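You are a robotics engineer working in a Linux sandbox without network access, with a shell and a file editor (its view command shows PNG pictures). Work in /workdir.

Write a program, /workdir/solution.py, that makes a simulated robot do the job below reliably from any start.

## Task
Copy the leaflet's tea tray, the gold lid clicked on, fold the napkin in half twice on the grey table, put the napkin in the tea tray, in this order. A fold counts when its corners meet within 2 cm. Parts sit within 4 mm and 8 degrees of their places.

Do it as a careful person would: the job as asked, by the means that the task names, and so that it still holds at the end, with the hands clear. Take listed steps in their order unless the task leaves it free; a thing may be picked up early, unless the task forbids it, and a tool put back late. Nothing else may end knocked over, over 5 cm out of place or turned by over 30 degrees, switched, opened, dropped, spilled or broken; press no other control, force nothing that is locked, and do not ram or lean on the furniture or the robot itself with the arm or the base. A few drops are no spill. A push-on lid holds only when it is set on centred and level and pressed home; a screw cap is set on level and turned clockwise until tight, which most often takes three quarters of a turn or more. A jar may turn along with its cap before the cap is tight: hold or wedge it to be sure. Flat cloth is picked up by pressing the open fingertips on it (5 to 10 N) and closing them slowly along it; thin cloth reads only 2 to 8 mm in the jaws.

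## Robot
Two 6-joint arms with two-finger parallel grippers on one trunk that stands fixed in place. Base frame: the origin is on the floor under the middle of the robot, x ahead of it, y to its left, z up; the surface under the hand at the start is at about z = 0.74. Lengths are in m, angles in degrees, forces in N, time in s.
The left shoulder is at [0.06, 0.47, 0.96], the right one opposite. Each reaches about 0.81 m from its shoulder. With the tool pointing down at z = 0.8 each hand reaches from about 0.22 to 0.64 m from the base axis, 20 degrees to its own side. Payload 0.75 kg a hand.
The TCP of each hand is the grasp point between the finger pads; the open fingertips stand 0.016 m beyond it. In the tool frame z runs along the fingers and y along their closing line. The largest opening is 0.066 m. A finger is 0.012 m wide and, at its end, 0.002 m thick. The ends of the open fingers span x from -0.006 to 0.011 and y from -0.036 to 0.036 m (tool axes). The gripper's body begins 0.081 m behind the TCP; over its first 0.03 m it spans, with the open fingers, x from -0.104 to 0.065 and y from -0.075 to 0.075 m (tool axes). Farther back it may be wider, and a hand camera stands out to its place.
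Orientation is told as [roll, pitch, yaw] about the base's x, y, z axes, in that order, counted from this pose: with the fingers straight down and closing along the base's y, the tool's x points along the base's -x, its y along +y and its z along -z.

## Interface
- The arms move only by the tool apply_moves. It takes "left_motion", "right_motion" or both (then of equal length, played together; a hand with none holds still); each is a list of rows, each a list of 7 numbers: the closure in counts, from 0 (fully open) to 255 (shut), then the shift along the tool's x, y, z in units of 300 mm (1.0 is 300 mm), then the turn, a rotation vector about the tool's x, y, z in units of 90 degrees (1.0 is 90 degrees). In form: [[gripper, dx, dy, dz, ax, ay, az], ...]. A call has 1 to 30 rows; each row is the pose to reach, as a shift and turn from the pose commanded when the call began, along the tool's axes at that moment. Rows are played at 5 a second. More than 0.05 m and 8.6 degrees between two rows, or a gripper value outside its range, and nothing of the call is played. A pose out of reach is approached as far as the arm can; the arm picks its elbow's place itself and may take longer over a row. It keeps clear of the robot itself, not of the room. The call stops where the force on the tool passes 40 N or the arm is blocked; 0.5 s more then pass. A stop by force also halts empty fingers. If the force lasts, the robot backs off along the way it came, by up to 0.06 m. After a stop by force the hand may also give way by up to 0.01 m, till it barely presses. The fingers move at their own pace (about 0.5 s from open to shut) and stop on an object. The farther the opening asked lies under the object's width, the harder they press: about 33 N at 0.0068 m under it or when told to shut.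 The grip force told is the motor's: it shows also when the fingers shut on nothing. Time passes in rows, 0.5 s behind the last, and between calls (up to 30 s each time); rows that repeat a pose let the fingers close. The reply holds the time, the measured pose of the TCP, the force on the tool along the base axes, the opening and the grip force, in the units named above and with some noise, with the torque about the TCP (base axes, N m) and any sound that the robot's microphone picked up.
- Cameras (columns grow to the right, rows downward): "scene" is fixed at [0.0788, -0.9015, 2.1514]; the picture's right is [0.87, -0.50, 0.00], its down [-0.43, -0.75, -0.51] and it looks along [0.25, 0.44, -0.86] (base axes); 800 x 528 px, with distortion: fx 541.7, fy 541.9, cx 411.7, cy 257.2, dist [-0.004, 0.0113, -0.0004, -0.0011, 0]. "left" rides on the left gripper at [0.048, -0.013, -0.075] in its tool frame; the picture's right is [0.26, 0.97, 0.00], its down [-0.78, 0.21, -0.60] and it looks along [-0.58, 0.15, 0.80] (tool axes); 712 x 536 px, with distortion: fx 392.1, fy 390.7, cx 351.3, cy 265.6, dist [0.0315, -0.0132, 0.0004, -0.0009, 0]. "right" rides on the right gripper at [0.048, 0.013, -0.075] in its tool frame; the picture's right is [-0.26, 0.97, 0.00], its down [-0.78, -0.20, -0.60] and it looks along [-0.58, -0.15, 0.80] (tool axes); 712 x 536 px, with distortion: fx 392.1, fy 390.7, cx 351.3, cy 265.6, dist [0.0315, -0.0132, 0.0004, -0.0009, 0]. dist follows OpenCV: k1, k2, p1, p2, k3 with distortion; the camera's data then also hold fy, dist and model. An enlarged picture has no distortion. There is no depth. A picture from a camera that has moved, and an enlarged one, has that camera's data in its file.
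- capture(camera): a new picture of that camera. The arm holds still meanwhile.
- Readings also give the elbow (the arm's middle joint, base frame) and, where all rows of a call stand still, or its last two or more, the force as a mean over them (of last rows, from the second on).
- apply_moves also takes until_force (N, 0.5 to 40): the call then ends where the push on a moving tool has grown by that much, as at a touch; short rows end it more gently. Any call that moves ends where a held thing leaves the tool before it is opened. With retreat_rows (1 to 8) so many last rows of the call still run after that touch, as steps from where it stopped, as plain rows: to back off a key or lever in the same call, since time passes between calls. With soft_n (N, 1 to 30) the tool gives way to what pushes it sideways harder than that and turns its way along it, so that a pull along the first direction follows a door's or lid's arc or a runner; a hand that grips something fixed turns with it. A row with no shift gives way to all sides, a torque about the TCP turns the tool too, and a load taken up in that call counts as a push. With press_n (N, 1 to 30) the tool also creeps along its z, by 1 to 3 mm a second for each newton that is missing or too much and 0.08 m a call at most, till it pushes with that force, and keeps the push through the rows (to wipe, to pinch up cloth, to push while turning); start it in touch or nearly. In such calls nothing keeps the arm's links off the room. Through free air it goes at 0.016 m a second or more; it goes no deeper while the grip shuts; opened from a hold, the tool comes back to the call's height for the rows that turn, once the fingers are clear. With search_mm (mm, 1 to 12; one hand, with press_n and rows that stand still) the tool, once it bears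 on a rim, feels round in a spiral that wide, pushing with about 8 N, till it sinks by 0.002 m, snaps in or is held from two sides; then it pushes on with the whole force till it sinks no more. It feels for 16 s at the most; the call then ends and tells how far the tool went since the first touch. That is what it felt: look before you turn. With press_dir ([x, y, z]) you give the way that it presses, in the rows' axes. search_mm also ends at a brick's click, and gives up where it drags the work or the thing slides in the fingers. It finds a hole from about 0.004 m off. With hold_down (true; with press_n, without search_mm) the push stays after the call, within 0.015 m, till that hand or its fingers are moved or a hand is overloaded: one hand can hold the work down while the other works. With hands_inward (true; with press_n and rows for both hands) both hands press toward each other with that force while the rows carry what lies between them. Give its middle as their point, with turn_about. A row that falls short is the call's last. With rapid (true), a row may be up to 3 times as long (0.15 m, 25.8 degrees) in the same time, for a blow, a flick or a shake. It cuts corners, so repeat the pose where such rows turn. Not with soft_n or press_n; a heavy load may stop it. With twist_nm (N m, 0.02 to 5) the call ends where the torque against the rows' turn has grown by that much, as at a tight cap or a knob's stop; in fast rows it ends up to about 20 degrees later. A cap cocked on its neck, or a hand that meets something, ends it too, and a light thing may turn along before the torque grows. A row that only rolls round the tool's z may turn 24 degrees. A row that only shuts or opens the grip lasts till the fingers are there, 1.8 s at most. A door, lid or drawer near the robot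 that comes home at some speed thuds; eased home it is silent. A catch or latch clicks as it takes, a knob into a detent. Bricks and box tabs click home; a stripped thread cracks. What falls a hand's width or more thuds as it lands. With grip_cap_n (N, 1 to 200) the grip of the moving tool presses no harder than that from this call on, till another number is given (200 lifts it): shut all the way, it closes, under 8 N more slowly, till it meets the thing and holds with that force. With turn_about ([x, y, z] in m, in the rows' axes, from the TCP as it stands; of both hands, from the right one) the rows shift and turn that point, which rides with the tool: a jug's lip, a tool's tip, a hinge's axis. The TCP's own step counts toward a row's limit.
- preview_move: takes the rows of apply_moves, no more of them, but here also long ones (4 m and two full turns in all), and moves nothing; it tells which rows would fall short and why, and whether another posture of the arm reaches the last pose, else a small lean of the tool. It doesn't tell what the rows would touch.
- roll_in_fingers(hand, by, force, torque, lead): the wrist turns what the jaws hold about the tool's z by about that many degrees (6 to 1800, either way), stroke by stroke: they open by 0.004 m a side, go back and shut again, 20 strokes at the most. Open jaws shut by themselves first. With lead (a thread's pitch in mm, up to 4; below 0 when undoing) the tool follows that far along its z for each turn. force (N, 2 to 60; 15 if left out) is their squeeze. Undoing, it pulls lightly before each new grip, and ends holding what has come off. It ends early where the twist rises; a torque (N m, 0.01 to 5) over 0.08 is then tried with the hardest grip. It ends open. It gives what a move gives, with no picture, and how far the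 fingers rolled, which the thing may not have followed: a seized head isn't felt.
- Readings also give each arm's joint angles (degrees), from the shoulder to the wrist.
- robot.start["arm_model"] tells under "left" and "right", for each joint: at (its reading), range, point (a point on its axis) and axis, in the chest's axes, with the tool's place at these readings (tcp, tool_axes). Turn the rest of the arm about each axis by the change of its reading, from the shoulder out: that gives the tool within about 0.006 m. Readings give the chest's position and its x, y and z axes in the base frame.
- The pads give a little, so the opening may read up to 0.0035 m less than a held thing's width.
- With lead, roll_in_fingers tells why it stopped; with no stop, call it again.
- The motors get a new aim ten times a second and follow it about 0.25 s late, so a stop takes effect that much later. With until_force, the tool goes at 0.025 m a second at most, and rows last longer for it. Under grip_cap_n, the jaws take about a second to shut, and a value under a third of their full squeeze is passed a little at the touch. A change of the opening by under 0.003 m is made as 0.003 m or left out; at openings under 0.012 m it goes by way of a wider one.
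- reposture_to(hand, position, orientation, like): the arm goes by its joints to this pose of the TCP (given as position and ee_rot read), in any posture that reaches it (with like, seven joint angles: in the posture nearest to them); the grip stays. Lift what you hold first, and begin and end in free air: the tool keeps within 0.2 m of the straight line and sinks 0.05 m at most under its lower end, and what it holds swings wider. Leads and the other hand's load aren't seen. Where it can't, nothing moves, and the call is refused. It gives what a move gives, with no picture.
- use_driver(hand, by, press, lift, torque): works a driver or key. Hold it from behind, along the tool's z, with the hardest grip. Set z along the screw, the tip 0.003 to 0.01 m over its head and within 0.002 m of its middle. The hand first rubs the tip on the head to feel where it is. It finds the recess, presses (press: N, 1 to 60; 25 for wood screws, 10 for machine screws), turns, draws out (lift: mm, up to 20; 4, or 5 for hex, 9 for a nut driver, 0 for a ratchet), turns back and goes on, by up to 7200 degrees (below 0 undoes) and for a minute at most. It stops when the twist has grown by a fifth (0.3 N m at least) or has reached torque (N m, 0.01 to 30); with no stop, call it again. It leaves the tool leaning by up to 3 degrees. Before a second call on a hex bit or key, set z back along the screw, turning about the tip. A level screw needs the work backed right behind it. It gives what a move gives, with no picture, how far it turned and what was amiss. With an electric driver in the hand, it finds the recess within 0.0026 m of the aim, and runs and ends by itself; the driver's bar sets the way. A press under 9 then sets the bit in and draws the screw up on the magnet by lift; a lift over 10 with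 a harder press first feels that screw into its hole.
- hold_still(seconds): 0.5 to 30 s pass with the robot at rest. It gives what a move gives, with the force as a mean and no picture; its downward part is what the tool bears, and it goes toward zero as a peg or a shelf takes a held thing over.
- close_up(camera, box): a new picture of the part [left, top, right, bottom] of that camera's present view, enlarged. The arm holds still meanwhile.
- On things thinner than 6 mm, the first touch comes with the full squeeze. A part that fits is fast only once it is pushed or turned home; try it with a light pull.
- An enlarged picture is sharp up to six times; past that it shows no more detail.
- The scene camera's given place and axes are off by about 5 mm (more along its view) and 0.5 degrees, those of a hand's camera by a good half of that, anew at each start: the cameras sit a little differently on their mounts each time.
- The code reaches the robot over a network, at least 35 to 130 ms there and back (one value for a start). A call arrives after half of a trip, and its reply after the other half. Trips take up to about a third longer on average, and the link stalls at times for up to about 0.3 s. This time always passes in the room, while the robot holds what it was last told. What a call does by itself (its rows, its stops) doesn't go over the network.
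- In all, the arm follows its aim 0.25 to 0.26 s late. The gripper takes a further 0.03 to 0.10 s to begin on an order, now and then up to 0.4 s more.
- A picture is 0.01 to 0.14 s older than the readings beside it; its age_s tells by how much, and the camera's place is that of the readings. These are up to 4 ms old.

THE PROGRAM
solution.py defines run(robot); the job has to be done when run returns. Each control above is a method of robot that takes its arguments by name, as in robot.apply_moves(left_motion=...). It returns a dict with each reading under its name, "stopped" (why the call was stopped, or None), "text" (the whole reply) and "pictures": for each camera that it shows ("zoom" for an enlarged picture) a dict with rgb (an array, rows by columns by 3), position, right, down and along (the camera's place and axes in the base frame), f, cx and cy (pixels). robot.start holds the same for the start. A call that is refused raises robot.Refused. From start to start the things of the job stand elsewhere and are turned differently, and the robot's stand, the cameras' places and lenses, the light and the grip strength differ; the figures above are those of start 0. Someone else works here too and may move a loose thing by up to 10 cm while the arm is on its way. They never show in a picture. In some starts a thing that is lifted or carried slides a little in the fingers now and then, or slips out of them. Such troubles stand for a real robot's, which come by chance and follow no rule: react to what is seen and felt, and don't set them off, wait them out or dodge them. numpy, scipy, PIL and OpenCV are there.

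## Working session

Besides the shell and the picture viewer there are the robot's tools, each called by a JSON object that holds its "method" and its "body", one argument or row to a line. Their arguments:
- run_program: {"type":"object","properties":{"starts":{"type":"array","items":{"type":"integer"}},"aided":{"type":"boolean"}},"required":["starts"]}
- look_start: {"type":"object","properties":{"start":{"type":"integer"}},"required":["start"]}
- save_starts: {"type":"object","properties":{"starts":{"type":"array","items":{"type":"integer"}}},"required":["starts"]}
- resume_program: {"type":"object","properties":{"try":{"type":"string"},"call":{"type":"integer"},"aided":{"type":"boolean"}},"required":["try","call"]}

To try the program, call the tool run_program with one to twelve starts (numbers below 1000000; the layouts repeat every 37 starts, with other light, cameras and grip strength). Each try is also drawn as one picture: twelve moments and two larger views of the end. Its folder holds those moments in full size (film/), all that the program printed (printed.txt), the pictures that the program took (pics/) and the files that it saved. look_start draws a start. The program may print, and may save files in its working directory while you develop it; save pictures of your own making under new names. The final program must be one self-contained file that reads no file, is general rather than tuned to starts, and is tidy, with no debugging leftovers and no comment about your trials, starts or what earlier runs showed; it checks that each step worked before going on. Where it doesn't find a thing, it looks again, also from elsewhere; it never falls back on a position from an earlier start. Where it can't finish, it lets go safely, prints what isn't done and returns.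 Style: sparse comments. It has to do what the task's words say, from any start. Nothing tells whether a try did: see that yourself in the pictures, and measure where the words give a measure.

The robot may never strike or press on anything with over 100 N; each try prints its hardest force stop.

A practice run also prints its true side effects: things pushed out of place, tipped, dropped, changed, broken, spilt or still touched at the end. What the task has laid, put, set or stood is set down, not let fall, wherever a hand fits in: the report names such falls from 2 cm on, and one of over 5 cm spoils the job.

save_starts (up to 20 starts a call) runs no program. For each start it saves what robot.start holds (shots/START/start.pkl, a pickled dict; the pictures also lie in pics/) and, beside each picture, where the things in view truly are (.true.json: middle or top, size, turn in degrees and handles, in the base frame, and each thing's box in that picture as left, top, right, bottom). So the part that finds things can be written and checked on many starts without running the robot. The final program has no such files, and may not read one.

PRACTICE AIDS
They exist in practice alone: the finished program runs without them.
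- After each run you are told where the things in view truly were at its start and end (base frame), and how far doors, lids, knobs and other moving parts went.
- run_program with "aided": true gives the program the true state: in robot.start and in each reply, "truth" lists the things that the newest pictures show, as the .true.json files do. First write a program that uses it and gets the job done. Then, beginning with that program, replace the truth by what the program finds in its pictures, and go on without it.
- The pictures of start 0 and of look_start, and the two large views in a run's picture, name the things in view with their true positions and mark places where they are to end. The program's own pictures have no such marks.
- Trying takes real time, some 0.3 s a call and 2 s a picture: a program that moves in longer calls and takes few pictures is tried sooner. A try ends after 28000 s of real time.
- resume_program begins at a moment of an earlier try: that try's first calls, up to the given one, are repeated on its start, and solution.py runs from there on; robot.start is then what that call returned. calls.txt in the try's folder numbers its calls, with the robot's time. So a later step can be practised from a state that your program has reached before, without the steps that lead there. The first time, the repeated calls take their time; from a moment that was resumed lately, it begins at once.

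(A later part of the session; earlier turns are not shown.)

```bash
cd /workdir && cat dev/t_m.py dev/util.py src/e_cloth.py
```

```text
HANG=.157
def mpinch(robot,P,AX,op,force,z=CLOTH_Z):
    Z={a:z for a in P}; arms=list(P)
    def st(a,tag): LOG(tag,a.side,'off',((tips(a)-at(P[a],z))*1000).round(1),'roll %.1f'%np.degrees(a.pose()[1][2,1]),'op',a.read('opening'),a.read('wrist_force'))
    for attempt in range(3):
        for a in arms: a.open_to(op)
        todo=arms
        for k in range(2):
            go(todo,[{a:(at(P[a],Z[a]+.025),AX[a]) for a in todo}]*(k==0)+[{a:(at(P[a],Z[a]+.009),AX[a]) for a in todo}],.015)
            for a in todo: a.settle(at(P[a],Z[a]+.007)-AX[a]@PINCH,AX[a],.0012,2)
            go(todo,[{a:(at(P[a],Z[a]+.003),AX[a]) for a in todo}],.003)
            for a in todo: st(a,'  over')
            aim={a:a.pressing_aim(force) for a in todo}
            play({a:list(np.linspace(a.aim,aim[a],5)[1:])+[aim[a]]*2 for a in todo})
            for a in todo: st(a,'  pressed'); Z[a]=tips(a)[2]
            todo=[a for a in todo if abs(a.pose()[1][2,1])>.008 or abs((tips(a)-at(P[a],z))@AX[a][:,1])>.0025]
            if not todo: break
        rows=[[float(255*(1-w/.066))]+[0]*6 for w in np.r_[np.linspace(op,.012,11)[1:],0]]
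        r=arms[0].note(robot.apply_moves(**{a.side+'_motion':rows for a in arms}))
        for a in arms: a.open_to(0)
        if r['stopped']:
            for a in arms: a.guess_aim()
            play({a:[a.aim] for a in arms})
        for a in arms: st(a,'PINCH')
        arms[0].look(); nap(robot,'  pinched')
        missed=[a for a in arms if a.read('opening')<.0008]
        if not missed: break
        held=[a for a in arms if a not in missed]
        if held: play({a:[a.pressing_aim(0)] for a in held})
        arms=missed; go(arms,[{a:(at(P[a],z+.025),AX[a]) for a in arms}],.01)
        for a in arms: a.resync()
    arms=list(P); T={a:tips(a)[:2] for a in arms}
    go(arms,[{a:(at(T[a],z+.02),AX[a]) for a in arms}],.006)
    for a in arms: a.resync(); st(a,'  lifted')
    return T
def lay(robot,arms,end,AX,back,slack,tilt,tag,floor=.74,H=HANG):
    """end: tips at the end; back: unit vector from there toward the free edges"""
    n=np.cross(at(back,0),UP); L=H+slack
    def pose(s,z,t=0): return {a:tilted(a,at(end[a]+(L-s)*back,floor+z),turn(n*np.radians(t))@AX[a],back) for a in arms}
    go(arms,[pose(0,H+.03)],.015); go(arms,[pose(0,H+.014)],.01); arms[0].look(); gaps(robot,tag+' hang'); nap(robot,'  ')
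    go(arms,[pose(.03,H-.006),pose(.07,H-.03),pose(.13,H-.085,tilt/2)],.012); arms[0].look(); gaps(robot,tag+' laying')
    go(arms,[pose(L,.014,tilt)],.012)
    for a in arms: a.look(); say(a,'  laid')
    gaps(robot,tag+' laid')
    for a in arms: a.open_to(.018)
    play({a:[a.aim] for a in arms})
    go(arms,[pose(L+.028,.014+.008*tilt/25,tilt),pose(L+.032,.06)],.008)
    for a in arms: a.open_to(.066); a.resync()
def outline_from(b,arm,points,heading,o=None):
    pts=np.c_[points,[CLOTH_Z]*len(points)]; mid=pts.mean(0); view=arm.view; best=None
    room=cv2.distanceTransform(view.clear.astype(np.uint8),cv2.DIST_L2,3)
    for distance in (.16,.2,.25,.3,.36,.42):
        for sw in range(-120,121,15):
            pose=b.view_pose(arm,mid,distance,sw)
            if not pose: continue
            eye,axes=compose(pose,arm.camera); local=(pts-eye)@axes
            spots=np.clip(local[:,:2]/np.maximum(local[:,2:],.01)*view.f+view.centre,0,np.array(room.shape[::-1])-1).astype(int)
            margin=(room[spots[:,1],spots[:,0]]*norm(local)/view.f).min()
            cost=max(.025-margin,0)*200+(norm(local)/unit(eye-pts)[:,2]).max()*5+abs(arm.bearing(mid)+sw-heading)/150
            if best is None or cost<best[0]: best=cost,pose,distance,sw,margin
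    LOG('  view',arm.side,best[2:])
    arm.open_to(.066); b.travel(arm,best[1]); arm.resync(); o=o or Outline(b); o.add(arm.look()); return o
def refine(o,cs,mid):
    out=[]
    for c in cs:
        near=o.rim[norm(o.rim-c)<.04]; f=near[np.argmax(near@(c-mid))] if len(near) else None
        if f is not None and len(o.unseen) and np.any(norm(o.unseen-f)<.008): f=None
        LOG('  corner',None if f is None else ((f-c)*1000).round()); out.append(c if f is None else f)
    return np.array(out)
# opening, force, inset, slack, tilt, transfer
VARIANT={49:(.054,7,.025,.04,0,'along'),86:(.054,7,.025,.04,20,'inside'),123:(.052,7,.025,.04,20,'edge'),160:(.052,10,.025,.05,20,'along'),
 197:(.054,10,.025,.04,0,'inside'),234:(.054,5,.025,.05,0,'edge'),271:(.054,10,.015,.03,20,'along'),12:(.052,7,.015,.04,0,'inside')}
def main(robot):
    b=prepare(robot); N=Napkin(b); R,L=b.right,b.left
    op,force,inset,slack,tilt,mode=VARIANT[which12(robot)]; X=np.array([1.,0]); Y=np.array([0,1.])
    c=N.survey([(.45,.1),(.45,-.1)]).corners(); LOG('corners',(c*1000).round().tolist()); nap(robot,'truth')
    u=unit(c[1]+c[2]-c[0]-c[3]); v=np.array([-u[1],u[0]]); hd=np.degrees(np.arctan2(u[1],u[0]))
    arms=[R,L]; S={R:1,L:-1}; C={R:c[:2],L:c[2:]}; P={}
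    AX={a:hand_axes(hd+S[a]*90,14) for a in arms}
    b.park(L); b.park(R)
    for a in arms: P[a]=refine(outline_from(b,a,C[a],hd+S[a]*90),C[a],c.mean(0)).mean(0)+S[a]*inset*v
    T=mpinch(robot,P,AX,op,force); half=norm(T[L]-T[R])/2; y0=.07; xe=.32
    go(arms,[{a:(at(T[a],.83),AX[a]) for a in arms}],.012)
    for a in arms: a.look(); say(a,'  half')
    gaps(robot,'1 half')
    go(arms,[{a:tilted(a,at(T[a],.74+HANG+.03),AX[a],X) for a in arms}],.012)
    lay(robot,arms,{a:np.array([xe,y0-S[a]*half]) for a in arms},{a:hand_axes(S[a]*90,14) for a in arms},X,slack,tilt,'1')
    b.park(R); b.park(L); mid=np.array([xe+.07,y0]); zoom_at(robot,at(mid,.75),.16); gaps(robot,'FOLD 1'); nap(robot,'  ')
    o=outline_from(b,R,mid+box_corners((-.086,-.172),(.086,-.02)),30); b.park(R); outline_from(b,L,mid+box_corners((-.086,-.02),(.086,.172)),0,o)
    c=o.corners(); LOG('corners',(c*1000).round().tolist(),'unseen',len(o.unseen))
    v=unit(c[2]+c[3]-c[0]-c[1]); u=np.array([v[1],-v[0]]); hd=np.degrees(np.arctan2(u[1],u[0]))
    P={R:(c[0]+c[3])/2+u*(inset-.002),L:(c[1]+c[2])/2-u*inset}
    if norm(P[R]-mid)>.12 or norm(P[R]-P[L])<.095: return
    lean={R:35,L:8}; AX={a:hand_axes(hd,lean[a]) for a in arms}
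    for a in (L,R): b.travel(a,(at(P[a],.80)-AX[a]@PINCH,AX[a])); a.resync()
    T=mpinch(robot,P,AX,op,force,CLOTH_Z+.003); half=norm(T[L]-T[R])/2; mid=(T[L]+T[R])/2
    go(arms,[{a:(at(T[a],.83),AX[a]) for a in arms}],.012)
    for a in arms: a.look(); say(a,'  half')
    zoom_at(robot,at(mid,.78),.14); gaps(robot,'2 half')
    spin=lambda t:{a:(at(np.array([.39,.06])+np.array([.03,0])*t/50,.74+HANG+.025)+about_z(np.radians(t))@[-S[a]*half,0,0],hand_axes(t,40-t/5 if a is R else 15-t/3)) for a in arms}
    go(arms,[spin(0)],.012); zoom_at(robot,at(mid,.82),.14)
    go(arms,[spin(t) for t in (25,50)],.012); w=about_z(np.radians(50))[:2,0]; back=np.array([w[1],-w[0]])
    lay(robot,arms,{a:np.array([.355,.075])-S[a]*half*w for a in arms},{R:hand_axes(50,28),L:hand_axes(50,0)},back,slack,tilt/2,'2')
    for a in arms: a.move((a.pose()[0]+[0.02,a.outward*.08,.05],a.pose()[1]))
    b.park(R); b.park(L); mid=np.array([xe+.07,0]); zoom_at(robot,at(mid,.75),.11); gaps(robot,'FOLD 2'); nap(robot,'  ')
    o=outline_from(b,R,mid+box_corners((-.09,-.09),(.09,.09)),60); c=o.corners(); LOG('corners',(c*1000).round().tolist(),'unseen',len(o.unseen))
    v=unit(c[3]-c[0]); u=np.array([v[1],-v[0]]); hd=np.degrees(np.arctan2(u[1],u[0])); E=(c[0]+c[3])/2
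    head,P,op3={'along':(hd,E+.012*u,.056),'inside':(hd+90,E+.036*u,.056),'edge':(hd+90,E+.018*u,.056)}[mode]
    ax=hand_axes(head,15); b.travel(R,(at(P,.80)-ax@PINCH,ax)); R.resync()
    T=mpinch(robot,{R:P},{R:ax},op3,10,CLOTH_Z+.01)
    go([R],[{R:(at(T[R]+.02*u,.82),ax)}],.012); R.look(); say(R,'  half'); zoom_at(robot,at(mid,.78),.11); gaps(robot,'3 half')
    go([R],[{R:(at(T[R]+.03*u-.04*v,.94),ax)}],.012); zoom_at(robot,at(mid,.84),.14)
    basin=b.tray.place[:2]-.043*X; back=Y if mode=='along' else -Y
    H=.165 if mode=='along' else .14
    lay(robot,[R],{R:basin-back*.085},{R:hand_axes(90 if mode=='along' else 0,10)},back,.03,15*(mode!='along'),'3',.746,H)
    R.move((R.pose()[0]+[0,0,.1],R.pose()[1])); R.look(); zoom_at(robot,at(basin,.75),.12); gaps(robot,'END'); nap(robot,'  ')

def truth(robot,name): return [t for t in robot.truth if t['name']==name]
def zoom_at(robot,P,half):
    p=robot.start['pictures']['scene']; q=np.array([p['right'],p['down'],p['along']])@(np.array(P)-p['position'])
    c=q[:2]/q[2]*p['f']+[p['cx'],p['cy']]; h=max(half/q[2]*p['f'],44)
    c=np.clip(c,[1.5*h,h],[800-1.5*h,528-h])
    return robot.close_up(camera='scene',box=[int(c[0]-1.5*h),int(c[1]-h),int(c[0]+1.5*h),int(c[1]+h)])
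def say(A,tag): LOG(tag,A.side,'tips',np.round((A.pose()[0]+A.pose()[1]@PINCH)*1000).tolist(),'open',A.read('opening'),'F',A.read('wrist_force'),'roll %.1f'%np.degrees(A.pose()[1][2,1]))
def nap(robot,tag):
    t=truth(robot,'napkin')
    if t: LOG(tag,(np.array(t[0]['own_corners'])*1000).astype(int).tolist(),t[0].get('lies_open'),t[0].get('top_z'),{k:v for k,v in t[0].items() if k not in('name','centre','corners','own_corners','lies_open','top_z','box')})
def prepare(robot):
    b=Bench(robot); robot.bench=b; b.begin(robot.start)
    b.park(b.right)
    for pt,sw in (((.38,-.12),-10),):
        b.travel(b.left,b.view_pose(b.left,at(pt,.74),.33,sw)); v=b.left.look(); f=v.fit_tray(b.tray.place,b.tray.axes,[.012,.012,.006,.02,.02,.03])
        if f.share>.55 and f.count>80: b.tray.seen(v,f); b.calibrate()
        LOG('left sees tray',round(f.share,2),f.count)
    return b
LAYOUTS={0: [0.337, 0.706, 0.357, -0.218], 1: [0.383, 0.282, 0.285, -0.044], 2: [0.38, 0.452, 0.287, -0.018], 3: [0.279, 0.757, 0.284, -0.046], 4: [0.343, 0.239, 0.342, -0.083], 5: [0.309, 0.173, 0.34, -0.089], 6: [0.373, 0.188, 0.339, -0.097], 7: [0.354, 0.223, 0.284, -0.049], 8: [0.399, 0.237, 0.283, -0.051], 9: [0.244, 0.777, 0.283, -0.054], 10: [0.37, 0.194, 0.347, -0.059], 11: [0.317, 0.157, 0.268, -0.109], 12: [0.338, 0.34, 0.348, -0.044], 13: [0.395, 0.221, 0.348, -0.051], 14: [0.339, 0.701, 0.418, -0.235], 15: [0.345, 0.694, 0.267, -0.111], 16: [0.341, 0.7, 0.318, -0.153], 17: [0.318, 0.726, 0.333, -0.118], 18: [0.359, 0.214, 0.285, -0.041], 19: [0.46, 0.352, 0.339, -0.098], 20: [0.416, 0.328, 0.287, -0.024], 21: [0.352, 0.274, 0.346, -0.061], 22: [0.334, 0.252, 0.337, -0.104], 23: [0.359, 0.213, 0.344, -0.078], 24: [0.406, 0.316, 0.349, -0.041], 25: [0.398, 0.306, 0.35, -0.033], 26: [0.377, 0.179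, 0.333, -0.116], 27: [0.365, 0.204, 0.33, -0.127], 28: [0.372, 0.191, 0.267, -0.111], 29: [0.357, 0.217, 0.344, -0.072], 30: [0.334, 0.253, 0.339, -0.095], 31: [0.381, 0.17, 0.324, -0.141], 32: [0.392, 0.359, 0.347, -0.054], 33: [0.343, 0.694, 0.392, -0.244], 34: [0.359, 0.288, 0.287, -0.028], 35: [0.286, 0.752, 0.279, -0.074], 36: [0.364, 0.205, 0.274, -0.091]}
def which(robot): return min(LAYOUTS,key=lambda i:norm(np.array(robot.start['left_position'][:2]+robot.start['right_position'][:2])-LAYOUTS[i]))
def tips(arm): p,a=arm.pose(); return p+a@PINCH
def go(arms,stops,step=.02):
    now={a:(tips(a),a.pose()[1]) for a in arms}; poses={a:[] for a in arms}
    for k,stop in enumerate(stops):
        rot={a:turn_vector(stop[a][1]@now[a][1].T) for a in arms}
        n=int(max(max(norm(stop[a][0]-now[a][0])/step,np.degrees(norm(rot[a]))/4) for a in arms))+1
        sh=np.arange(1,n+1)/n
        if k==len(stops)-1: sh=np.r_[sh[:-1],1-.4/n,1-.1/n,1]
        for a in arms:
            for s in sh:
                ax=turn(s*rot[a])@now[a][1]; p=now[a][0]+s*(stop[a][0]-now[a][0])-ax@PINCH
                if not a.reaches(p,ax): LOG('   out of reach',a.side,(p*1000).round(),round(a.span(p,ax),3),np.degrees(inverse(a.side,p,ax)).round())
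                poses[a].append(a.drawn_in(p,ax))
        now=stop
    return play({a:a.aims_for(poses[a]) for a in arms})
def corners_from(N,arm,cs,mid):
    o=Outline(N.bench); o.add(arm.look()); out=[]
    for c in cs:
        near=o.rim[norm(o.rim-c)<.05]; f=None
        if len(near):
            f=near[np.argmax(near@(c-mid))]
            if norm(f-c)>.04 or np.any(norm(o.unseen-f)<.008): f=None
        LOG('  corner',None if f is None else ((f-c)*1000).round()); out.append(c if f is None else f)
    return np.array(out)
def gaps(robot,tag):
    t=truth(robot,'napkin')
    if t and 'own_corners' in t[0]:
        k=np.array(t[0]['own_corners'])*1000; LOG(tag,'GAPS',[(k[j]-k[i]).round().astype(int).tolist() for i,j in((0,3),(1,2),(0,1),(3,2))],'open',t[0].get('lies_open'),'top',t[0].get('top_z'))
def pinch(robot,P,AX,op,force,shift=None):
    arms=list(P)
    for a in arms: a.open_to(op)
    go(arms,[{a:(at(P[a],CLOTH_Z+.03),AX[a]) for a in arms},{a:(at(P[a],CLOTH_Z+.009),AX[a]) for a in arms}],.015)
    for a in arms: a.settle(at(P[a],CLOTH_Z+.008)-AX[a]@PINCH,AX[a],.002,2); say(a,'over')
    rows={}
    for a in arms:
        rows[a.side+'_motion']=[[float(a.grip+(255-a.grip)*t),*(AX[a].T@(np.zeros(3) if shift is None else shift)*t/.3).tolist(),0,0,0] for t in np.r_[[0]*8,np.linspace(0,1,14),1,1,1]]; a.grip=255.
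    arms[0].note(robot.apply_moves(**rows,press_n=force,press_dir=unit(sum(AX[a].T@-UP for a in arms)).round(3).tolist()))
    for a in arms: a.guess_aim(); say(a,'pinched')
    go(arms,[{a:(at(P[a]+(0 if shift is None else shift[:2]),CLOTH_Z+.025),AX[a]) for a in arms}],.008)
    for a in arms: a.resync(); say(a,'lifted')
def release(arms):
    for w in (.012,.025,.04,.055):
        for a in arms: a.open_to(w)
        play({a:[a.aim] for a in arms})
SCENES={12:(-0.3769,1.0848),49:(0.3934,-0.9767),86:(-0.6427,0.8131),123:(0.0127,-1.225),160:(-0.4568,0.7088),197:(0.0865,-1.0333),234:(0.0844,-0.0973),271:(0.0328,0.0136)}
def which12(robot):
    if 'scene' not in robot.start['pictures']: return 49
    return min(SCENES,key=lambda i:norm(np.array(robot.start['pictures']['scene']['position'][:2])-SCENES[i]))
def own(robot):
    t=truth(robot,'napkin'); return np.array(t[0]['own_corners']) if t and 'own_corners' in t[0] else None
def tilted(a,T,ax,d):
    """axes tilted about the hand line as little as reach needs"""
    n=np.cross(UP,at(d,0))
    for t in sorted(range(-60,61,3),key=abs):
        r=turn(n*np.radians(t))@ax
        if a.reaches(T-r@PINCH,r,.004): return T,r
    return T,ax

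LEN=.343
def squeeze(robot,arms,A,D,w0,w1,force,still=7,rows=14,rollto=0.,sh=.5):
    """press and change the opening from w0 to w1; the finger on the +D side stays"""
    pd=unit(sum(A[a].T@-UP for a in arms)).round(3).tolist(); n=np.cross(UP,D); t0=0
    for _ in range(4):
        ts=np.r_[[t0]*still,np.linspace(t0,1,max(int(rows*(1-t0)),2)),1,1]
        ang=lambda t:np.radians(rollto)*min(2*t,1)
        R={a.side+'_motion':[[float(255*(1-(w0+(w1-w0)*t)/.066)),*(A[a].T@D*(w0-w1)*sh*(t-t0)/.3).tolist(),*(A[a].T@-n*(ang(t)-ang(t0))/(np.pi/2)).tolist()] for t in ts] for a in arms}
        r=arms[0].note(robot.apply_moves(**R,press_n=force,press_dir=pd))
        if 'out of reach' in r['text']: LOG('   SHORT',[l for l in r['text'].split('\n') if 'out of reach' in l])
        if not r['stopped']: break
        t0=ts[min(int(r['stopped'].split('row ')[1].split()[0]),len(ts))-1]; still=2
    for a in arms: a.open_to(w1); a.guess_aim()
def pinch4(robot,E,AX,d,e,op,force,roll=0.,rollto=0.,sh=.5):
    arms=list(E); D=at(d,0); n=np.cross(UP,D)
    A={a:turn(-n*np.radians(roll))@AX[a] for a in arms}
    P={a:E[a]+d*(e+op/2) for a in arms}
    for a in arms: a.open_to(op)
    go(arms,[{a:(at(P[a],CLOTH_Z+.025),A[a]) for a in arms},{a:(at(P[a],CLOTH_Z+.011),A[a]) for a in arms}],.015)
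    for a in arms: a.settle(at(P[a],CLOTH_Z+.010)-A[a]@PINCH,A[a],.0015,2)
    squeeze(robot,arms,A,D,op,0,force,rollto=rollto,sh=sh)
    info={a:'d %d z %d roll %.1f'%(1000*(tips(a)[:2]-E[a])@d,1000*tips(a)[2],np.degrees(np.arcsin(a.pose()[1][2,1]*np.sign(a.pose()[1][:,1]@D)))) for a in arms}
    T={a:tips(a)[:2] for a in arms}
    go(arms,[{a:(at(T[a],CLOTH_Z+.02),AX[a]) for a in arms}],.008)
    for a in arms: a.resync()
    go(arms,[{a:(at(T[a]+.015*d,CLOTH_Z+.06),AX[a]) for a in arms}],.012)
    for a in arms:
        a.look(); k=own(robot); t=tips(a)
        rel=[] if k is None else [[int(1000*(c-t)@D),int(1000*(c-t)@n),int(1000*(c-t)[2])] for c in k if norm((c-t)[:2])<.11]
        LOG('PINCH',a.side,'e %.0f roll %.1f+%.0f op %.0f F %.0f |'%(e*1000,roll,rollto,op*1000,force),info[a],'| open',a.read('opening'),rel)
    return T
def unpinch(robot,T,AX,d,op,force,mode='press',tilt=15):
    arms=list(T); D=at(d,0); n=np.cross(UP,D); lean=lambda a,t:turn(n*np.radians(t))@AX[a]
    go(arms,[{a:(at(T[a]-.006*d,CLOTH_Z+.032),lean(a,tilt)) for a in arms}],.01)
    if mode=='press':
        go(arms,[{a:(at(T[a]-.002*d,CLOTH_Z+.018),lean(a,tilt)) for a in arms},{a:(at(T[a],CLOTH_Z+.008),AX[a]) for a in arms}],.008)
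        for a in arms: a.look()
        nap(robot,'  down')
        squeeze(robot,arms,AX,D,0,op,force,still=5,rows=10)
    else:
        for a in arms: a.look()
        for a in arms: a.open_to(.066)
        play({a:[a.aim] for a in arms})
    for a in arms: a.look(); say(a,'  unpinched')
    nap(robot,'  unpinched')
    go(arms,[{a:(at(tips(a),CLOTH_Z+.04),AX[a]) for a in arms}],.012)
    for a in arms: a.open_to(.066); a.resync()
def zlay(robot,N,arms,off,AX,O,d,g,tag,side=.02):
    D=at(d,0); n=np.cross(UP,D)[:2]; hang=LEN-g; base={a:O+off[a]*n for a in arms}
    def pose(s,z): return {a:tilted(a,at(base[a]+s*d,.74+z),AX[a],d) for a in arms}
    go(arms,[pose(-.015,hang+.025)],.015)
    arms[0].look(); nap(robot,tag+' hang')
    go(arms,[pose(.02,hang+.003),pose(.06,hang-.025),pose(.125,hang-.095)],.012)
    low={}
    for a in arms:
        s=np.sign(off[a]); want=base[a]+s*side*n
        o=Outline(N.bench); o.add(arms[a is arms[0]].look()); near=o.rim[norm(o.rim-want)<.06]
        f=near[np.argmax(near@(s*n-d))] if len(near) else want
        un=bool(len(o.unseen) and np.any(norm(o.unseen-f)<.006))
        LOG('  low corner',a.side,(f*1000).round(),'off',((f-want)*1000).round(),'unseen',un); low[a]=want if un else f
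    nap(robot,tag+' look')
    go(arms,[pose(LEN/2+.035,hang-LEN/2-.012)],.012)
    w=unit(low[arms[1]]-low[arms[0]])*np.sign(off[arms[1]]); m=(low[arms[0]]+low[arms[1]])/2
    base={a:m+off[a]*w for a in arms}; H=LEN/2-g; d=np.array([w[1],-w[0]])
    go(arms,[pose(g+H*.7,H*.8),pose(g+H*.3,H*.55)],.012)
    return {a:base[a]+g*d for a in arms},d


CLOTH_Z, CELL = TABLE_Z + 0.002, 0.002
CLOTH_AREA = (0.12, -0.68), (0.82, 0.42)


class Outline:
    """The napkin's outline on the table, gathered from pictures."""

    def __init__(self, bench):
        self.bench, self.votes, self.points = bench, 0, None
        self.rim, self.unseen = np.zeros((0, 2)), np.zeros((0, 2))

    def add(self, view, z=CLOTH_Z):
        self.points, colours, shown = view.from_above(z, *CLOTH_AREA, CELL)
        tones = np.log((colours + 5) / (view.arm.grey + 5))
        cloth = (tones[..., 0] - tones[..., 2] > 0.5) & (tones[..., 0] - tones[..., 1] > 0.1)
        tray = self.bench.tray
        rays = unit(view.eye - self.points)
        on_tray = [np.all(abs((self.points + rays * lift / rays[..., 2:] - tray.place) @ tray.axes[:, :2]) < TRAY_HALF + 0.004, 2)
                   for lift in (0, TRAY_HEIGHT)]
        cloth &= ~on_tray[0] & ~on_tray[1]
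        shown &= rays[..., 2] > 0.5
        self.votes = self.votes + np.where(cloth, 1, -1) * shown * (rays[..., 2] / norm(view.eye - self.points)) ** 3
        blobs = cv2.morphologyEx((self.votes > 0).astype(np.uint8), cv2.MORPH_OPEN, np.ones((3, 3)))
        contours = cv2.findContours(blobs, cv2.RETR_EXTERNAL, cv2.CHAIN_APPROX_NONE)[0]
        contours = [c for c in contours if self.points[c[:, 0, 1], c[:, 0, 0], 0].min() < 0.62]
        if contours:
            columns, rows = max(contours, key=cv2.contourArea)[:, 0].T
            self.rim = self.points[rows, columns, :2]
            self.unseen = self.rim[cv2.dilate((self.votes == 0).astype(np.uint8), np.ones((5, 5)))[rows, columns] > 0]

    def corners(self):
        """Near right, far right, far left and near left."""
        angle = np.radians((cv2.minAreaRect(self.rim.astype(np.float32))[2] + 45) % 90 - 45)
        diagonals = box_corners((-1, -1), (1, 1)) @ about_z(angle)[:2, :2].T
        return self.rim[np.argmax(self.rim @ diagonals.T, 0)]


class Napkin:
    def __init__(self, bench):
        self.bench, self.left, self.right = bench, bench.left, bench.right

    def survey(self, points):
        """Looks at the given points, then wherever the outline is still unseen."""
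        outline, points = Outline(self.bench), list(points)
        for _ in range(8):
            if not points:
                if len(outline.rim) and len(outline.unseen) < 6:
                    return outline
                near = (norm(outline.unseen[:, None] - outline.unseen) < 0.08).sum(1)
                points = [outline.unseen[np.argmax(near)]] if len(near) else [np.random.uniform((0.3, -0.2), (0.6, 0.2))]
            point = at(points.pop(0), CLOTH_Z)
            arm, other = self.bench.arms[::1 if point[1] > 0 else -1]
            self.bench.park(other)
            arm.open_to(FULL_OPENING)
            poses = (self.bench.view_pose(arm, point, distance, swivel) for distance in (0.36, 0.25) for swivel in (0, 30, -30))
            self.bench.travel(arm, next(pose for pose in poses if pose))
            outline.add(arm.look())
        raise Trouble("the napkin was not found")

    def see_corner(self, arm, corner, outward):
        """The corner's place, from a close look."""
        outline = Outline(self.bench)
        outline.add(arm.look())
        near = outline.rim[norm(outline.rim - corner) < 0.05]
        if len(near):
            found = near[np.argmax(near @ outward)]
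            if norm(found - corner) < 0.04 and not np.any(norm(outline.unseen - found) < 0.008):
                return found
        return None

    def pinch(self, arm, point, axes, opening=0.05, force=7):
        """Presses the open fingertips on the cloth and closes them slowly."""
        tips = at(point, CLOTH_Z + 0.007) - axes @ PINCH
        arm.open_to(opening)
        arm.move((tips + 0.02 * UP, axes), (tips, axes), step=0.015)
        arm.settle(tips, axes, 0.002, 2)
        rows = [[grip] + [0] * 6 for grip in np.r_[[arm.grip] * 7, np.linspace(arm.grip, 255, 14), 255, 255].tolist()]
        arm.grip = 255.0
        arm.feel(rows, press_n=force, press_dir=(axes.T @ -UP).tolist())
        return arm.read("opening")
```

```bash
cd /workdir && cat src/b_see.py
```

```text
class Kind:
    """A round part. In mm: its profile (radius, height), its rings (radius, height, dip toward the eye) and the height
    of the fingertips on it. Then the limits of its top's looks, as View.looks gives them."""

    def __init__(self, name, profile, rings, grasp, looks):
        self.name, self.looks = name, np.array(looks)
        self.radii, self.heights = np.array(profile).T / 1000
        self.rings = np.array(rings) / 1000
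        self.height, self.radius = self.heights[-1], self.radii.max()
        self.grasp = grasp / 1000
        self.width = 2 * self.radius_at(self.grasp + np.arange(0, 0.012, 0.001)).max()

    def radius_at(self, heights):
        return np.interp(heights, self.heights, self.radii)

    def depth(self, place, axis, points):
        """How deep points lie in the part; below 0 outside it."""
        offsets = points - place
        z = offsets @ axis
        r = np.sqrt(np.maximum((offsets ** 2).sum(-1) - z ** 2, 0))
        return np.minimum(self.radius_at(z) - r, np.minimum(z, self.height - z))

    def hides(self, place, axis, points, eye, margin):
        rays = unit(eye - points)
        nearest = ((place + axis * self.height / 2 - points) * rays).sum(-1)
        steps = np.clip(nearest[:, None] + np.linspace(-0.045, 0.045, 46), 0.001, norm(eye - points)[:, None])
        return self.depth(place, axis, points[:, None] + steps[..., None] * rays[:, None]).max(1) > -margin

    def edges(self, place, axes, eye):
        axis = axes[:, 2]
        height = (eye - place) @ axis
        out = eye - place - height * axis
        u = unit(out)
        v = np.cross(axis, u)
        a = np.linspace(0, 2 * np.pi, 48, endpoint=False)[:, None]
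        points = [r * (np.cos(a) * u + np.sin(a) * v) + (z - sag * np.cos(a)) * axis for r, z, sag in self.rings]
        tangents = [np.cos(a) * v - np.sin(a) * u] * len(points)
        z = np.arange(0.003, self.height - 0.003, 0.0002)
        r, slope = self.radius_at(z), (self.radius_at(z + 0.002) - self.radius_at(z - 0.002)) / 0.004
        cosine = np.clip((r + slope * (height - z)) / (norm(out) + 1e-9), -1, 1)
        run = np.cumsum(np.hypot(r * np.gradient(np.arccos(cosine)), 0.0002 * norm(unit(eye - place) @ axes[:, :2]))) // 0.003
        keep = (np.diff(run, prepend=0) > 0) & (abs(cosine) < 1) & (abs(slope) < 0.42)
        z, r, slope, cosine = (x[keep, None] for x in (z, r, slope, cosine))
        for side in (1, -1):
            outward = cosine * u + side * np.sqrt(1 - cosine ** 2) * v
            points.append(r * outward + z * axis)
            tangents.append(axis + slope * outward)
        points, tangents = place + np.vstack(points), np.vstack(tangents)
        seen = ~self.hides(place, axis, points, eye, -0.0007)
        return points[seen], tangents[seen]


CUP = Kind("cup", [(20, 0), (21, 1), (21.5, 12), (23.3, 20), (26.6, 31), (27, 40), (26.9, 53), (26, 54)],
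           [(27, 53.5, 0), (23.8, 53.6, 0.1), (21.1, 0.7, -0.4)],
           34, [(-0.35, 0), (-0.35, -0.06), (-1.3, 0.1), (-2.2, -0.5)])
POT = Kind("honey pot", [(20, 0), (20.9, 1), (21.2, 12), (22.7, 18), (25.8, 32), (25.1, 45), (19.5, 63), (20.7, 74), (20.3, 75)],
           [(20.9, 74.3, 0.1), (17.8, 74.7, 0.6), (20.5, 0.7, -0.4)],
           31, [(0.01, 0.15), (-0.17, -0.01), (-1.2, 0.45), (-2.2, -0.5)])
CADDY = Kind("caddy", [(25, 0), (25, 56), (23.3, 56.1), (23.3, 66), (22.5, 67)],
             [(23, 66, -0.6), (20.4, 67.2, 0.3), (24.9, 56, 0.3), (24.9, 0.4, -0.4)],
             38, [(0.15, 0.4), (-0.45, -0.18), (-1.7, -0.6), (-2.2, 0)])
GOLD_LID = Kind("gold lid", [(26, 0), (25.9, 15), (25, 16)],
                [(25, 15.8, 0), (25.8, 0.2, 0.2)],
                7.5, [(-0.05, 0.4), (-1.2, -0.2), (-0.6, 0.9), (-0.5, 0.2)])
POT_LID = Kind("pot lid", [(14, 0), (14, 6.9), (22.5, 7), (22.5, 9.5), (7.1, 12.5), (7.5, 19), (7.9, 26), (5, 29)],
               [(22.8, 8.4, 0.5)],
               16, [(-0.1, 0.12), (-0.1, 0.09), (0.14, 0.9), (-0.55, 0.15)])
STRAINER = Kind("strainer", [(16.5, 0), (22.5, 25.9), (28.5, 26), (28.5, 29)],
                [(28.4, 28.9, 0), (21.6, 29, 0), (16, 0.3, -0.3)],
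                21, [(-0.04, 0.12), (-0.045, 0.09), (-0.85, 0.2), (-1.15, 0.05)])
PARTS = [CUP, CUP, STRAINER, POT, CADDY, POT_LID, GOLD_LID]

TABLE_Z, TRAY_HEIGHT, SOCKET_DEPTH = 0.74, 0.018, 0.012
TRAY_TINT = np.array([0.7, 0.6, -0.5])
TRAY_HALF = np.array([0.16, 0.15])
BASIN = np.array([[-0.153, -0.143], [0.066, 0.143]])
SOCKETS = np.array([[0.113, 0.105, 0.0225], [0.113, 0.035, 0.0225], [0.113, -0.035, 0.0225], [0.113, -0.105, 0.026]])


def box_corners(low, high):
    return np.array([[low[0], low[1]], [high[0], low[1]], [high[0], high[1]], [low[0], high[1]]])


def tray_edges(place, axes, eye):
    """The tray's outline, basin and sockets, each running with the bright wood on its left."""
    eye = axes.T @ (eye - place)
    points, tangents = [], []
    for corners, outer in ((box_corners(-TRAY_HALF, TRAY_HALF), True), (box_corners(*BASIN)[::-1], False)):
        for a, b in zip(corners, np.roll(corners, -1, 0)):
            side_shows = outer and cross(b - a, eye[:2] - a) < 0
            line = a + np.linspace(0.02, 0.98, 56)[:, None] * (b - a)
            points.append(np.c_[line, np.full(56, 0 if side_shows else TRAY_HEIGHT)])
            tangents.append(np.tile(at(unit(b - a), 0), (56, 1)))
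    a = np.linspace(0, 2 * np.pi, 40, endpoint=False)
    for x, y, r in SOCKETS:
        points.append(np.c_[x + r * np.cos(a), y + r * np.sin(a), 0 * a + TRAY_HEIGHT])
        tangents.append(np.c_[np.sin(a), -np.cos(a), 0 * a])
    return place + np.vstack(points) @ axes.T, np.vstack(tangents) @ axes.T


def finger_edges(opening):
    """The fingers' outline in the tool frame, running with the finger on its right."""
    tip_back, tip_front = np.array([-1.23, -0.1, 15]), np.array([8.55, -0.1, 15])
    lines = [(tip_back, tip_front, 8, 0.15, 0.85), ([8.55, 2.27, 15], [15.73, 17.03, -20], 20, 0.04, 0.75),
             ([-17.39, 4.37, -30], tip_back, 24, 0, 0.96)]
    points, tangents = [], []
    for side in (1, -1):
        for a, b, count, begin, end in lines:
            a, b = ((np.array(p) / 1000 + [0, opening / 2, 0]) * [1, side, 1] for p in (a, b))
            points.append(a + np.linspace(begin, end, count)[:, None] * (b - a))
            tangents.append(np.tile(unit(b - a) * side, (count, 1)))
    return np.vstack(points), np.vstack(tangents)


class Fit:
    """Where a model's edges lie in a picture, and what share of them was found there."""

    def __init__(self, place, axes, share=0.0, count=0, in_view=0.0):
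        self.place, self.axes, self.share, self.count, self.in_view = place, axes, share, count, in_view
        self.axis = axes[:, 2]


class View:
    """A picture of a hand's camera, without its distortion, placed by the arm's calibration."""

    FINGER = np.array([[-1.2, -0.1, 15], [8.6, -0.1, 15], [8.6, 2.3, 15], [14.5, 14.5, -14], [21, 29, -40], [5, 45, -60],
                       [-28.2, 7.4, -60]]) / 1000

    def __init__(self, picture, arm):
        self.arm, self.joints, self.opening = arm, arm.joints(), arm.read("opening")
        self.f, self.centre = picture["f"], np.array([picture["cx"], picture["cy"]])
        lens = np.array([[self.f, 0, picture["cx"]], [0, self.f, picture["cy"]], [0, 0, 1]])
        given = lens * [[1, 1, 1], [1, picture.get("fy", self.f) / self.f, 1], [1, 1, 1]]
        size = picture["rgb"].shape[1::-1]
        maps = cv2.initUndistortRectifyMap(given, np.array(picture.get("dist", [0] * 5), float), None, lens, size, cv2.CV_32FC1)
        rgb = cv2.remap(picture["rgb"], *maps, cv2.INTER_CUBIC, borderMode=cv2.BORDER_REPLICATE)
        self.rgb = cv2.GaussianBlur(rgb.astype(np.float32), (0, 0), 0.8)
        self.update()

    def update(self):
        self.tool = forward(self.arm.side, self.joints + self.arm.bias)
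        self.eye, self.axes = compose(self.tool, self.arm.camera)
        hidden = np.zeros(self.rgb.shape[:2], np.uint8)
        for side in (1, -1):
            corners = (self.FINGER + [0, self.opening / 2, 0]) * [1, side, 1]
            cv2.fillPoly(hidden, [np.round(self.project(self.tool[0] + corners @ self.tool[1].T)).astype(np.int32)], 1)
        self.clear = cv2.dilate(hidden, np.ones((9, 9), np.uint8)) == 0
        self.clear[:3] = self.clear[-3:] = self.clear[:, :3] = self.clear[:, -3:] = False

    def project(self, points):
        local = (points - self.eye) @ self.axes
        return np.clip(local[..., :2] / np.maximum(local[..., 2:], 0.003) * self.f + self.centre, -9000, 9000)

    def sample(self, pixels):
        flat = pixels.reshape(len(pixels), -1, 2).astype(np.float32)
        return cv2.remap(self.rgb, flat, None, cv2.INTER_LINEAR, borderMode=cv2.BORDER_REPLICATE).reshape(*pixels.shape[:-1], 3)

    def shows(self, pixels):
        spots = np.clip(np.round(pixels).astype(int), 0, np.array(self.clear.shape[::-1]) - 1)
        return self.clear[spots[..., 1], spots[..., 0]]

    def unhidden(self, points, things, margin=0.002):
        seen = self.shows(self.project(points))
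        for thing in things:
            if seen.any():
                seen[seen] = ~thing.kind.hides(thing.place, thing.axis, points[seen], self.eye, margin)
        return seen

    def steps_across(self, pixels, normals, reach, tint):
        """Edge strength (0 to 1) at half-pixel steps along the normals, and each peak's exact offset."""
        offsets = np.arange(-2 * reach - 3, 2 * reach + 4) / 2
        spots = pixels[:, None] + offsets[:, None] * normals[:, None]
        along = normals[:, None, ::-1] * [1, -1]
        before, after = self.sample(spots - 1.5 * along), self.sample(spots + 1.5 * along)
        colours = (before + after + self.sample(spots)) / 3
        change = colours[:, 4:] - colours[:, :-4]
        size = norm(change) if tint is None else np.maximum(change @ tint, 0)
        left, middle, right = size[:, :-2], size[:, 1:-1], size[:, 2:]
        peak = (middle >= left) & (middle > right) & self.shows(spots[:, 3:-3])
        contrast = np.maximum(middle - 0.8 * norm(after - before)[:, 3:-3], 0) / (colours[:, 3:-3].mean(2) + 60)
        exact = offsets[3:-3] + 0.25 * (left - right) / np.minimum(left - 2 * middle + right, -1e-6)
        return peak * contrast ** 2 / (contrast ** 2 + 0.045 ** 2), exact

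    def fit(self, edges, place, axes, spread, things=(), tint=None, pivot=0.0):
        """Lays a model's edges on the picture's: a random search within the spread (3 shifts, 3 turns), then least squares."""
        spread, change = np.array(spread, float), np.zeros(6)
        middle = place + pivot * axes[:, 2]
        draws = np.random.default_rng(0).normal(size=(2500, 6)) * spread
        draws[0] = 0
        for scale in (1, 0.5, 0.25, 0.1, 0, 0, 0, 0):
            rotation = turn(change[3:])
            fit = Fit(middle + change[:3] + rotation @ (place - middle), rotation @ axes)
            points, tangents = edges(fit.place, fit.axes, self.eye)
            seen = self.unhidden(points, things)
            if seen.sum() < 12:
                return fit
            points, tangents = points[seen], tangents[seen]
            pixels = self.project(points)
            normals = unit(self.project(points + 1e-4 * tangents) - pixels)[:, ::-1] * [1, -1]
            moves = [*np.eye(3), *(np.cross(e, points - middle - change[:3]) for e in np.eye(3))]
            slopes = np.array([((self.project(points + 1e-5 * m) - pixels) * normals).sum(1) for m in moves]).T / 1e-5
            if scale:
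                shifts = (scale * draws @ slopes.T).astype(np.float32)
                reach = int(min(2.5 * shifts.std(0).max(), 90)) + 3
                strength = self.steps_across(pixels, normals, reach, tint)[0]
                slack = max(0.22 * shifts.std(), 0.7)
                soft = strength.copy()
                for k in range(1, int(4 * slack) + 1):
                    near = strength * np.exp(-(k / 2 / slack) ** 2 / 2)
                    soft[:, k:] = np.maximum(soft[:, k:], near[:, :-k])
                    soft[:, :-k] = np.maximum(soft[:, :-k], near[:, k:])
                soft[:, [0, -1]] = 0
                scores = soft[np.arange(len(points)), np.clip(np.round(2 * (shifts + reach)).astype(int), 0, 4 * reach)].mean(1)
                change += scale * draws[np.argmax(scores - 0.006 * (((change + scale * draws) / (spread + 1e-9)) ** 2).sum(1))]
            else:
                strength, exact = self.steps_across(pixels, normals, 3, tint)
                best = np.arange(len(points)), np.argmax(strength * np.exp(-(np.arange(-6, 7) / 5) ** 2), 1)
                strength, misses = strength[best], np.clip(exact[best], -4, 4)
                weights = 0.5 * strength / (1 + (misses / 0.8) ** 2)
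                prior = np.diag(1 / (spread + 1e-6) ** 2)
                change += np.linalg.solve(slopes.T * weights @ slopes + prior, slopes.T @ (weights * misses) - prior @ change)
        fit.share, fit.count, fit.in_view = np.mean(strength * np.exp(-(misses / 1.5) ** 2)), len(points), seen.mean()
        return fit

    def fit_part(self, kind, place, axis, spread, things=()):
        return self.fit(kind.edges, place, axes_about(axis), spread, things, pivot=kind.rings[0][1])

    def fit_tray(self, place, axes, spread, things=()):
        return self.fit(tray_edges, place, axes, spread, things, TRAY_TINT)

    def fit_camera(self):
        """The camera's pose in the tool frame, from where the open fingers lie in the picture."""
        points, tangents = finger_edges(self.opening)
        self.clear[3:-3, 3:-3] = True
        fit = self.fit(lambda place, axes, eye: (place + points @ axes.T, tangents @ axes.T), *self.tool,
                       [0.003] * 3 + [0.004] * 3, tint=np.full(3, 0.6), pivot=-0.075)
        return relative((fit.place, fit.axes), (self.eye, self.axes)), fit.share

    def from_above(self, z, low, high, cell):
        """The picture laid on a level plane: the plane's points, their colours and which of them show."""
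        x, y = np.meshgrid(np.arange(low[0], high[0], cell), np.arange(low[1], high[1], cell))
        points = np.dstack([x, y, np.full_like(x, z)])
        pixels = self.project(points)
        return points, self.sample(pixels), self.shows(pixels)

    def likely_places(self, outlines, z, low, high, cell, blur, count):
        """Where on a level plane the picture's edges best follow one of the outlines (points and tangents about 0)."""
        border = max(abs(points).max() for points, _ in outlines) + cell
        points, colours, shown = self.from_above(z, np.subtract(low, border), np.add(high, border), cell)
        gy, gx = np.gradient(np.log(colours + 40), axis=(0, 1))
        energy = (gx ** 2 + gy ** 2).sum(2) + 0.025 ** 2
        fields = [cv2.GaussianBlur(f / energy * shown, (0, 0), blur / cell) for f in ((gy ** 2 - gx ** 2).sum(2), -2 * (gx * gy).sum(2))]
        half, scores = int(border / cell) + 1, []
        for outline, tangents in outlines:
            columns, rows = (np.round(outline[:, :2] / cell).astype(int) + half).T
            angles, score = 2 * np.arctan2(tangents[:, 1], tangents[:, 0]), 0
            for field, weights in zip(fields, (np.cos(angles), np.sin(angles))):
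                kernel = np.zeros((2 * half + 1, 2 * half + 1), np.float32)
                np.add.at(kernel, (rows, columns), weights / len(outline))
                score = score + cv2.filter2D(field.astype(np.float32), -1, kernel, borderType=cv2.BORDER_CONSTANT)
            scores.append(score * np.all((points[..., :2] >= low) & (points[..., :2] <= high), 2))
        best = np.max(scores, 0)
        peaks = np.argwhere((best > 0.08) & (best >= cv2.dilate(best, np.ones((13, 13), np.uint8))))
        peaks = sorted(map(tuple, peaks), key=lambda peak: -best[peak])[:count]
        return [(points[peak], np.argmax([score[peak] for score in scores])) for peak in peaks]

    def likely_parts(self, kind, low, high, count):
        a = np.linspace(0, 2 * np.pi, 120, endpoint=False)
        radius, height, _ = kind.rings[0]
        rings = [(np.c_[np.cos(a), np.sin(a)] * radius * scale, np.c_[-np.sin(a), np.cos(a)]) for scale in (0.88, 0.94, 1, 1.06)]
        return [p - height * UP for p, _ in self.likely_places(rings, TABLE_Z + height, low, high, 0.0015, 0.001, count)]

    def note_grey(self):
        """Keeps the table's colour, as this camera shows it."""
        _, colours, shown = self.from_above(TABLE_Z, (0.31, -0.42), (0.66, 0.52), 0.004)
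        colours = colours[shown & (np.ptp(colours, axis=2) < 0.3 * colours.max(2)) & (colours.min(2) > 60)]
        if len(colours) > 900:
            self.arm.greys.append(np.median(colours, 0))
            self.arm.grey = np.median(self.arm.greys, 0)

    def colours_on(self, fit, radii, height):
        a, r = (g.ravel()[:, None] for g in np.meshgrid(np.linspace(0, 6.1, 30), radii))
        pixels = self.project(fit.place + r * (np.cos(a) * fit.axes[:, 0] + np.sin(a) * fit.axes[:, 1]) + height * fit.axis)
        pixels = pixels[self.shows(pixels)]
        return self.sample(pixels) if len(pixels) else np.zeros((1, 3))

    def looks(self, kind, fit):
        """The top's log red/green, blue/green and brightness against the table, and its darkest tenth against its rim."""
        radius, height, _ = kind.rings[0]
        top, rim = self.colours_on(fit, radius * np.linspace(0.15, 0.7, 5), height), self.colours_on(fit, [radius - 0.0014], height)
        red, green, blue = np.log((np.median(top, 0) + 5) / (self.arm.grey + 5))
        return np.array([red - green, blue - green, green, np.log((np.percentile(top.mean(1), 10) + 5) / (np.median(rim.mean(1)) + 5))])

    def resembles(self, kind, fit):
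        looks = self.looks(kind, fit)
        return bool(np.all((looks > kind.looks[:, 0]) & (looks < kind.looks[:, 1])))

    def find_parts(self, kinds, low, high, doubt, things=()):
        """The upright parts within an area, best first; doubt is how far the camera's tilt may be off."""
        found = []
        for kind in kinds:
            for place in self.likely_parts(kind, low, high, 3 + int(9 * norm(np.subtract(high, low)))):
                if self.resembles_roughly(kind, place):
                    depth = 0.003 + 0.7 * doubt * norm(place - self.eye)
                    fit = self.fit_part(kind, place, UP, [0.004, 0.004, depth, doubt, doubt, 0], things)
                    fit.kind, fit.score = kind, fit.share + 0.0008 * fit.count - 0.02 * ((fit.place[2] - TABLE_Z) / depth) ** 2
                    if fit.share > 0.48 and fit.score > 0.55 and fit.in_view > 0.55 and self.resembles(kind, fit):
                        found.append(fit)
        kept = []
        for fit in sorted(found, key=lambda fit: -fit.score):
            top = fit.place + fit.kind.rings[0][1] * fit.axis
            if all(norm(np.cross(unit(top - self.eye), other.place + other.kind.rings[0][1] * other.axis - self.eye)) > 0.025 for other in kept):
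                kept.append(fit)
        return kept

    def resembles_roughly(self, kind, place):
        looks = self.looks(kind, Fit(place, np.eye(3)))[:2]
        return np.all((looks > kind.looks[:2, 0] - 0.1) & (looks < kind.looks[:2, 1] + 0.1))

    def find_tray(self, doubt):
        yaws = np.radians(np.arange(-24, 25, 6))
        outlines = [tray_edges(np.zeros(3), about_z(yaw), UP) for yaw in yaws]
        spread = [0.008, 0.008, 0.3 * doubt, doubt, doubt, 0.04]
        fits = [self.fit_tray(at(place, TABLE_Z), about_z(yaws[i]), spread)
                for place, i in self.likely_places(outlines, TABLE_Z + TRAY_HEIGHT, (0.3, -0.7), (0.7, 0), 0.003, 0.005, 5)]
        return max(fits, key=lambda fit: (fit.share - 0.4) * fit.count, default=None)


class Thing:
    """A part or the tray at one resting place, with every look that the hands have had at it there."""

    def __init__(self, kind, z=TABLE_Z):
        self.kind, self.z, self.looks = kind, z, []
        self.mark = np.array([0, 0, kind.rings[0][1] if kind else TRAY_HEIGHT])
        self.place, self.axes, self.axis = np.zeros(3), np.eye(3), UP

    def seen(self, view, fit):
        self.looks.append((view.arm, view.joints, relative(view.tool, (fit.place + fit.axes @ self.mark, fit.axes))))
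        self.place, self.axes, self.axis = fit.place, fit.axes, fit.axis

    def last_seen(self):
        """Its pose by the last look alone: right for that hand, near where it looked from."""
        arm, joints, local = self.looks[-1]
        place, axes = compose(forward(arm.side, joints + arm.bias), local)
        return place - (axes @ self.mark if self.kind is None else self.mark), axes


def calibrate(arms, things):
    """Finds the joints' offsets with which all looks at each thing agree and put it level at its known height."""
    things = [thing for thing in things if thing.looks]
    for sweep in range(4):
        size = 12 + 3 * len(things)
        normal, pull = np.diag([1 / BIAS_SPREAD ** 2] * 12 + [1e-3] * (size - 12)), np.zeros(size)
        pull[:12] = -np.concatenate([arm.bias for arm in arms]) / BIAS_SPREAD ** 2
        for k, thing in enumerate(things):
            yaw = np.arctan2(thing.axes[1, 0], thing.axes[0, 0])
            for arm, joints, local in thing.looks:
                tool = forward(arm.side, joints + arm.bias)
                (place, axes), (eye, _) = compose(tool, local), compose(tool, arm.camera)
                points, pivots = joint_axes(arm.side, joints + arm.bias)
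                slopes, first = np.zeros((6, size)), 6 * arms.index(arm)
                slopes[:, first:first + 6] = np.c_[np.cross(pivots, place - points), pivots].T
                slopes[[0, 1, 5], 12 + 3 * k + np.arange(3)] = -1
                miss = np.r_[place - at(thing.place, thing.z + thing.mark[2]), turn_vector(axes @ about_z(-yaw))]
                distance, ray = norm(place - eye), unit(place - eye)
                across = 0.001 + 0.005 * distance
                weights = np.zeros((6, 6))
                weights[:3, :3] = np.linalg.inv(across ** 2 * np.eye(3) + np.outer(ray, ray) * (0.05 * distance ** 2) ** 2 * bool(thing.kind))
                weights[3:, 3:] = np.eye(3) / 0.007 ** 2 * (thing.kind is None)
                weights /= 1 + (miss @ weights @ miss / 12 if sweep else 0)
                normal += slopes.T @ weights @ slopes
                pull -= slopes.T @ weights @ miss
        change = np.linalg.solve(normal, pull)
        for i, arm in enumerate(arms):
            arm.bias = arm.bias + change[6 * i:6 * i + 6]
        for thing, (x, y, yaw) in zip(things, change[12:].reshape(-1, 3)):
            thing.place, thing.axis = at(thing.place[:2] + [x, y], thing.z), UP
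            thing.axes = about_z(np.arctan2(thing.axes[1, 0], thing.axes[0, 0]) + yaw)
```

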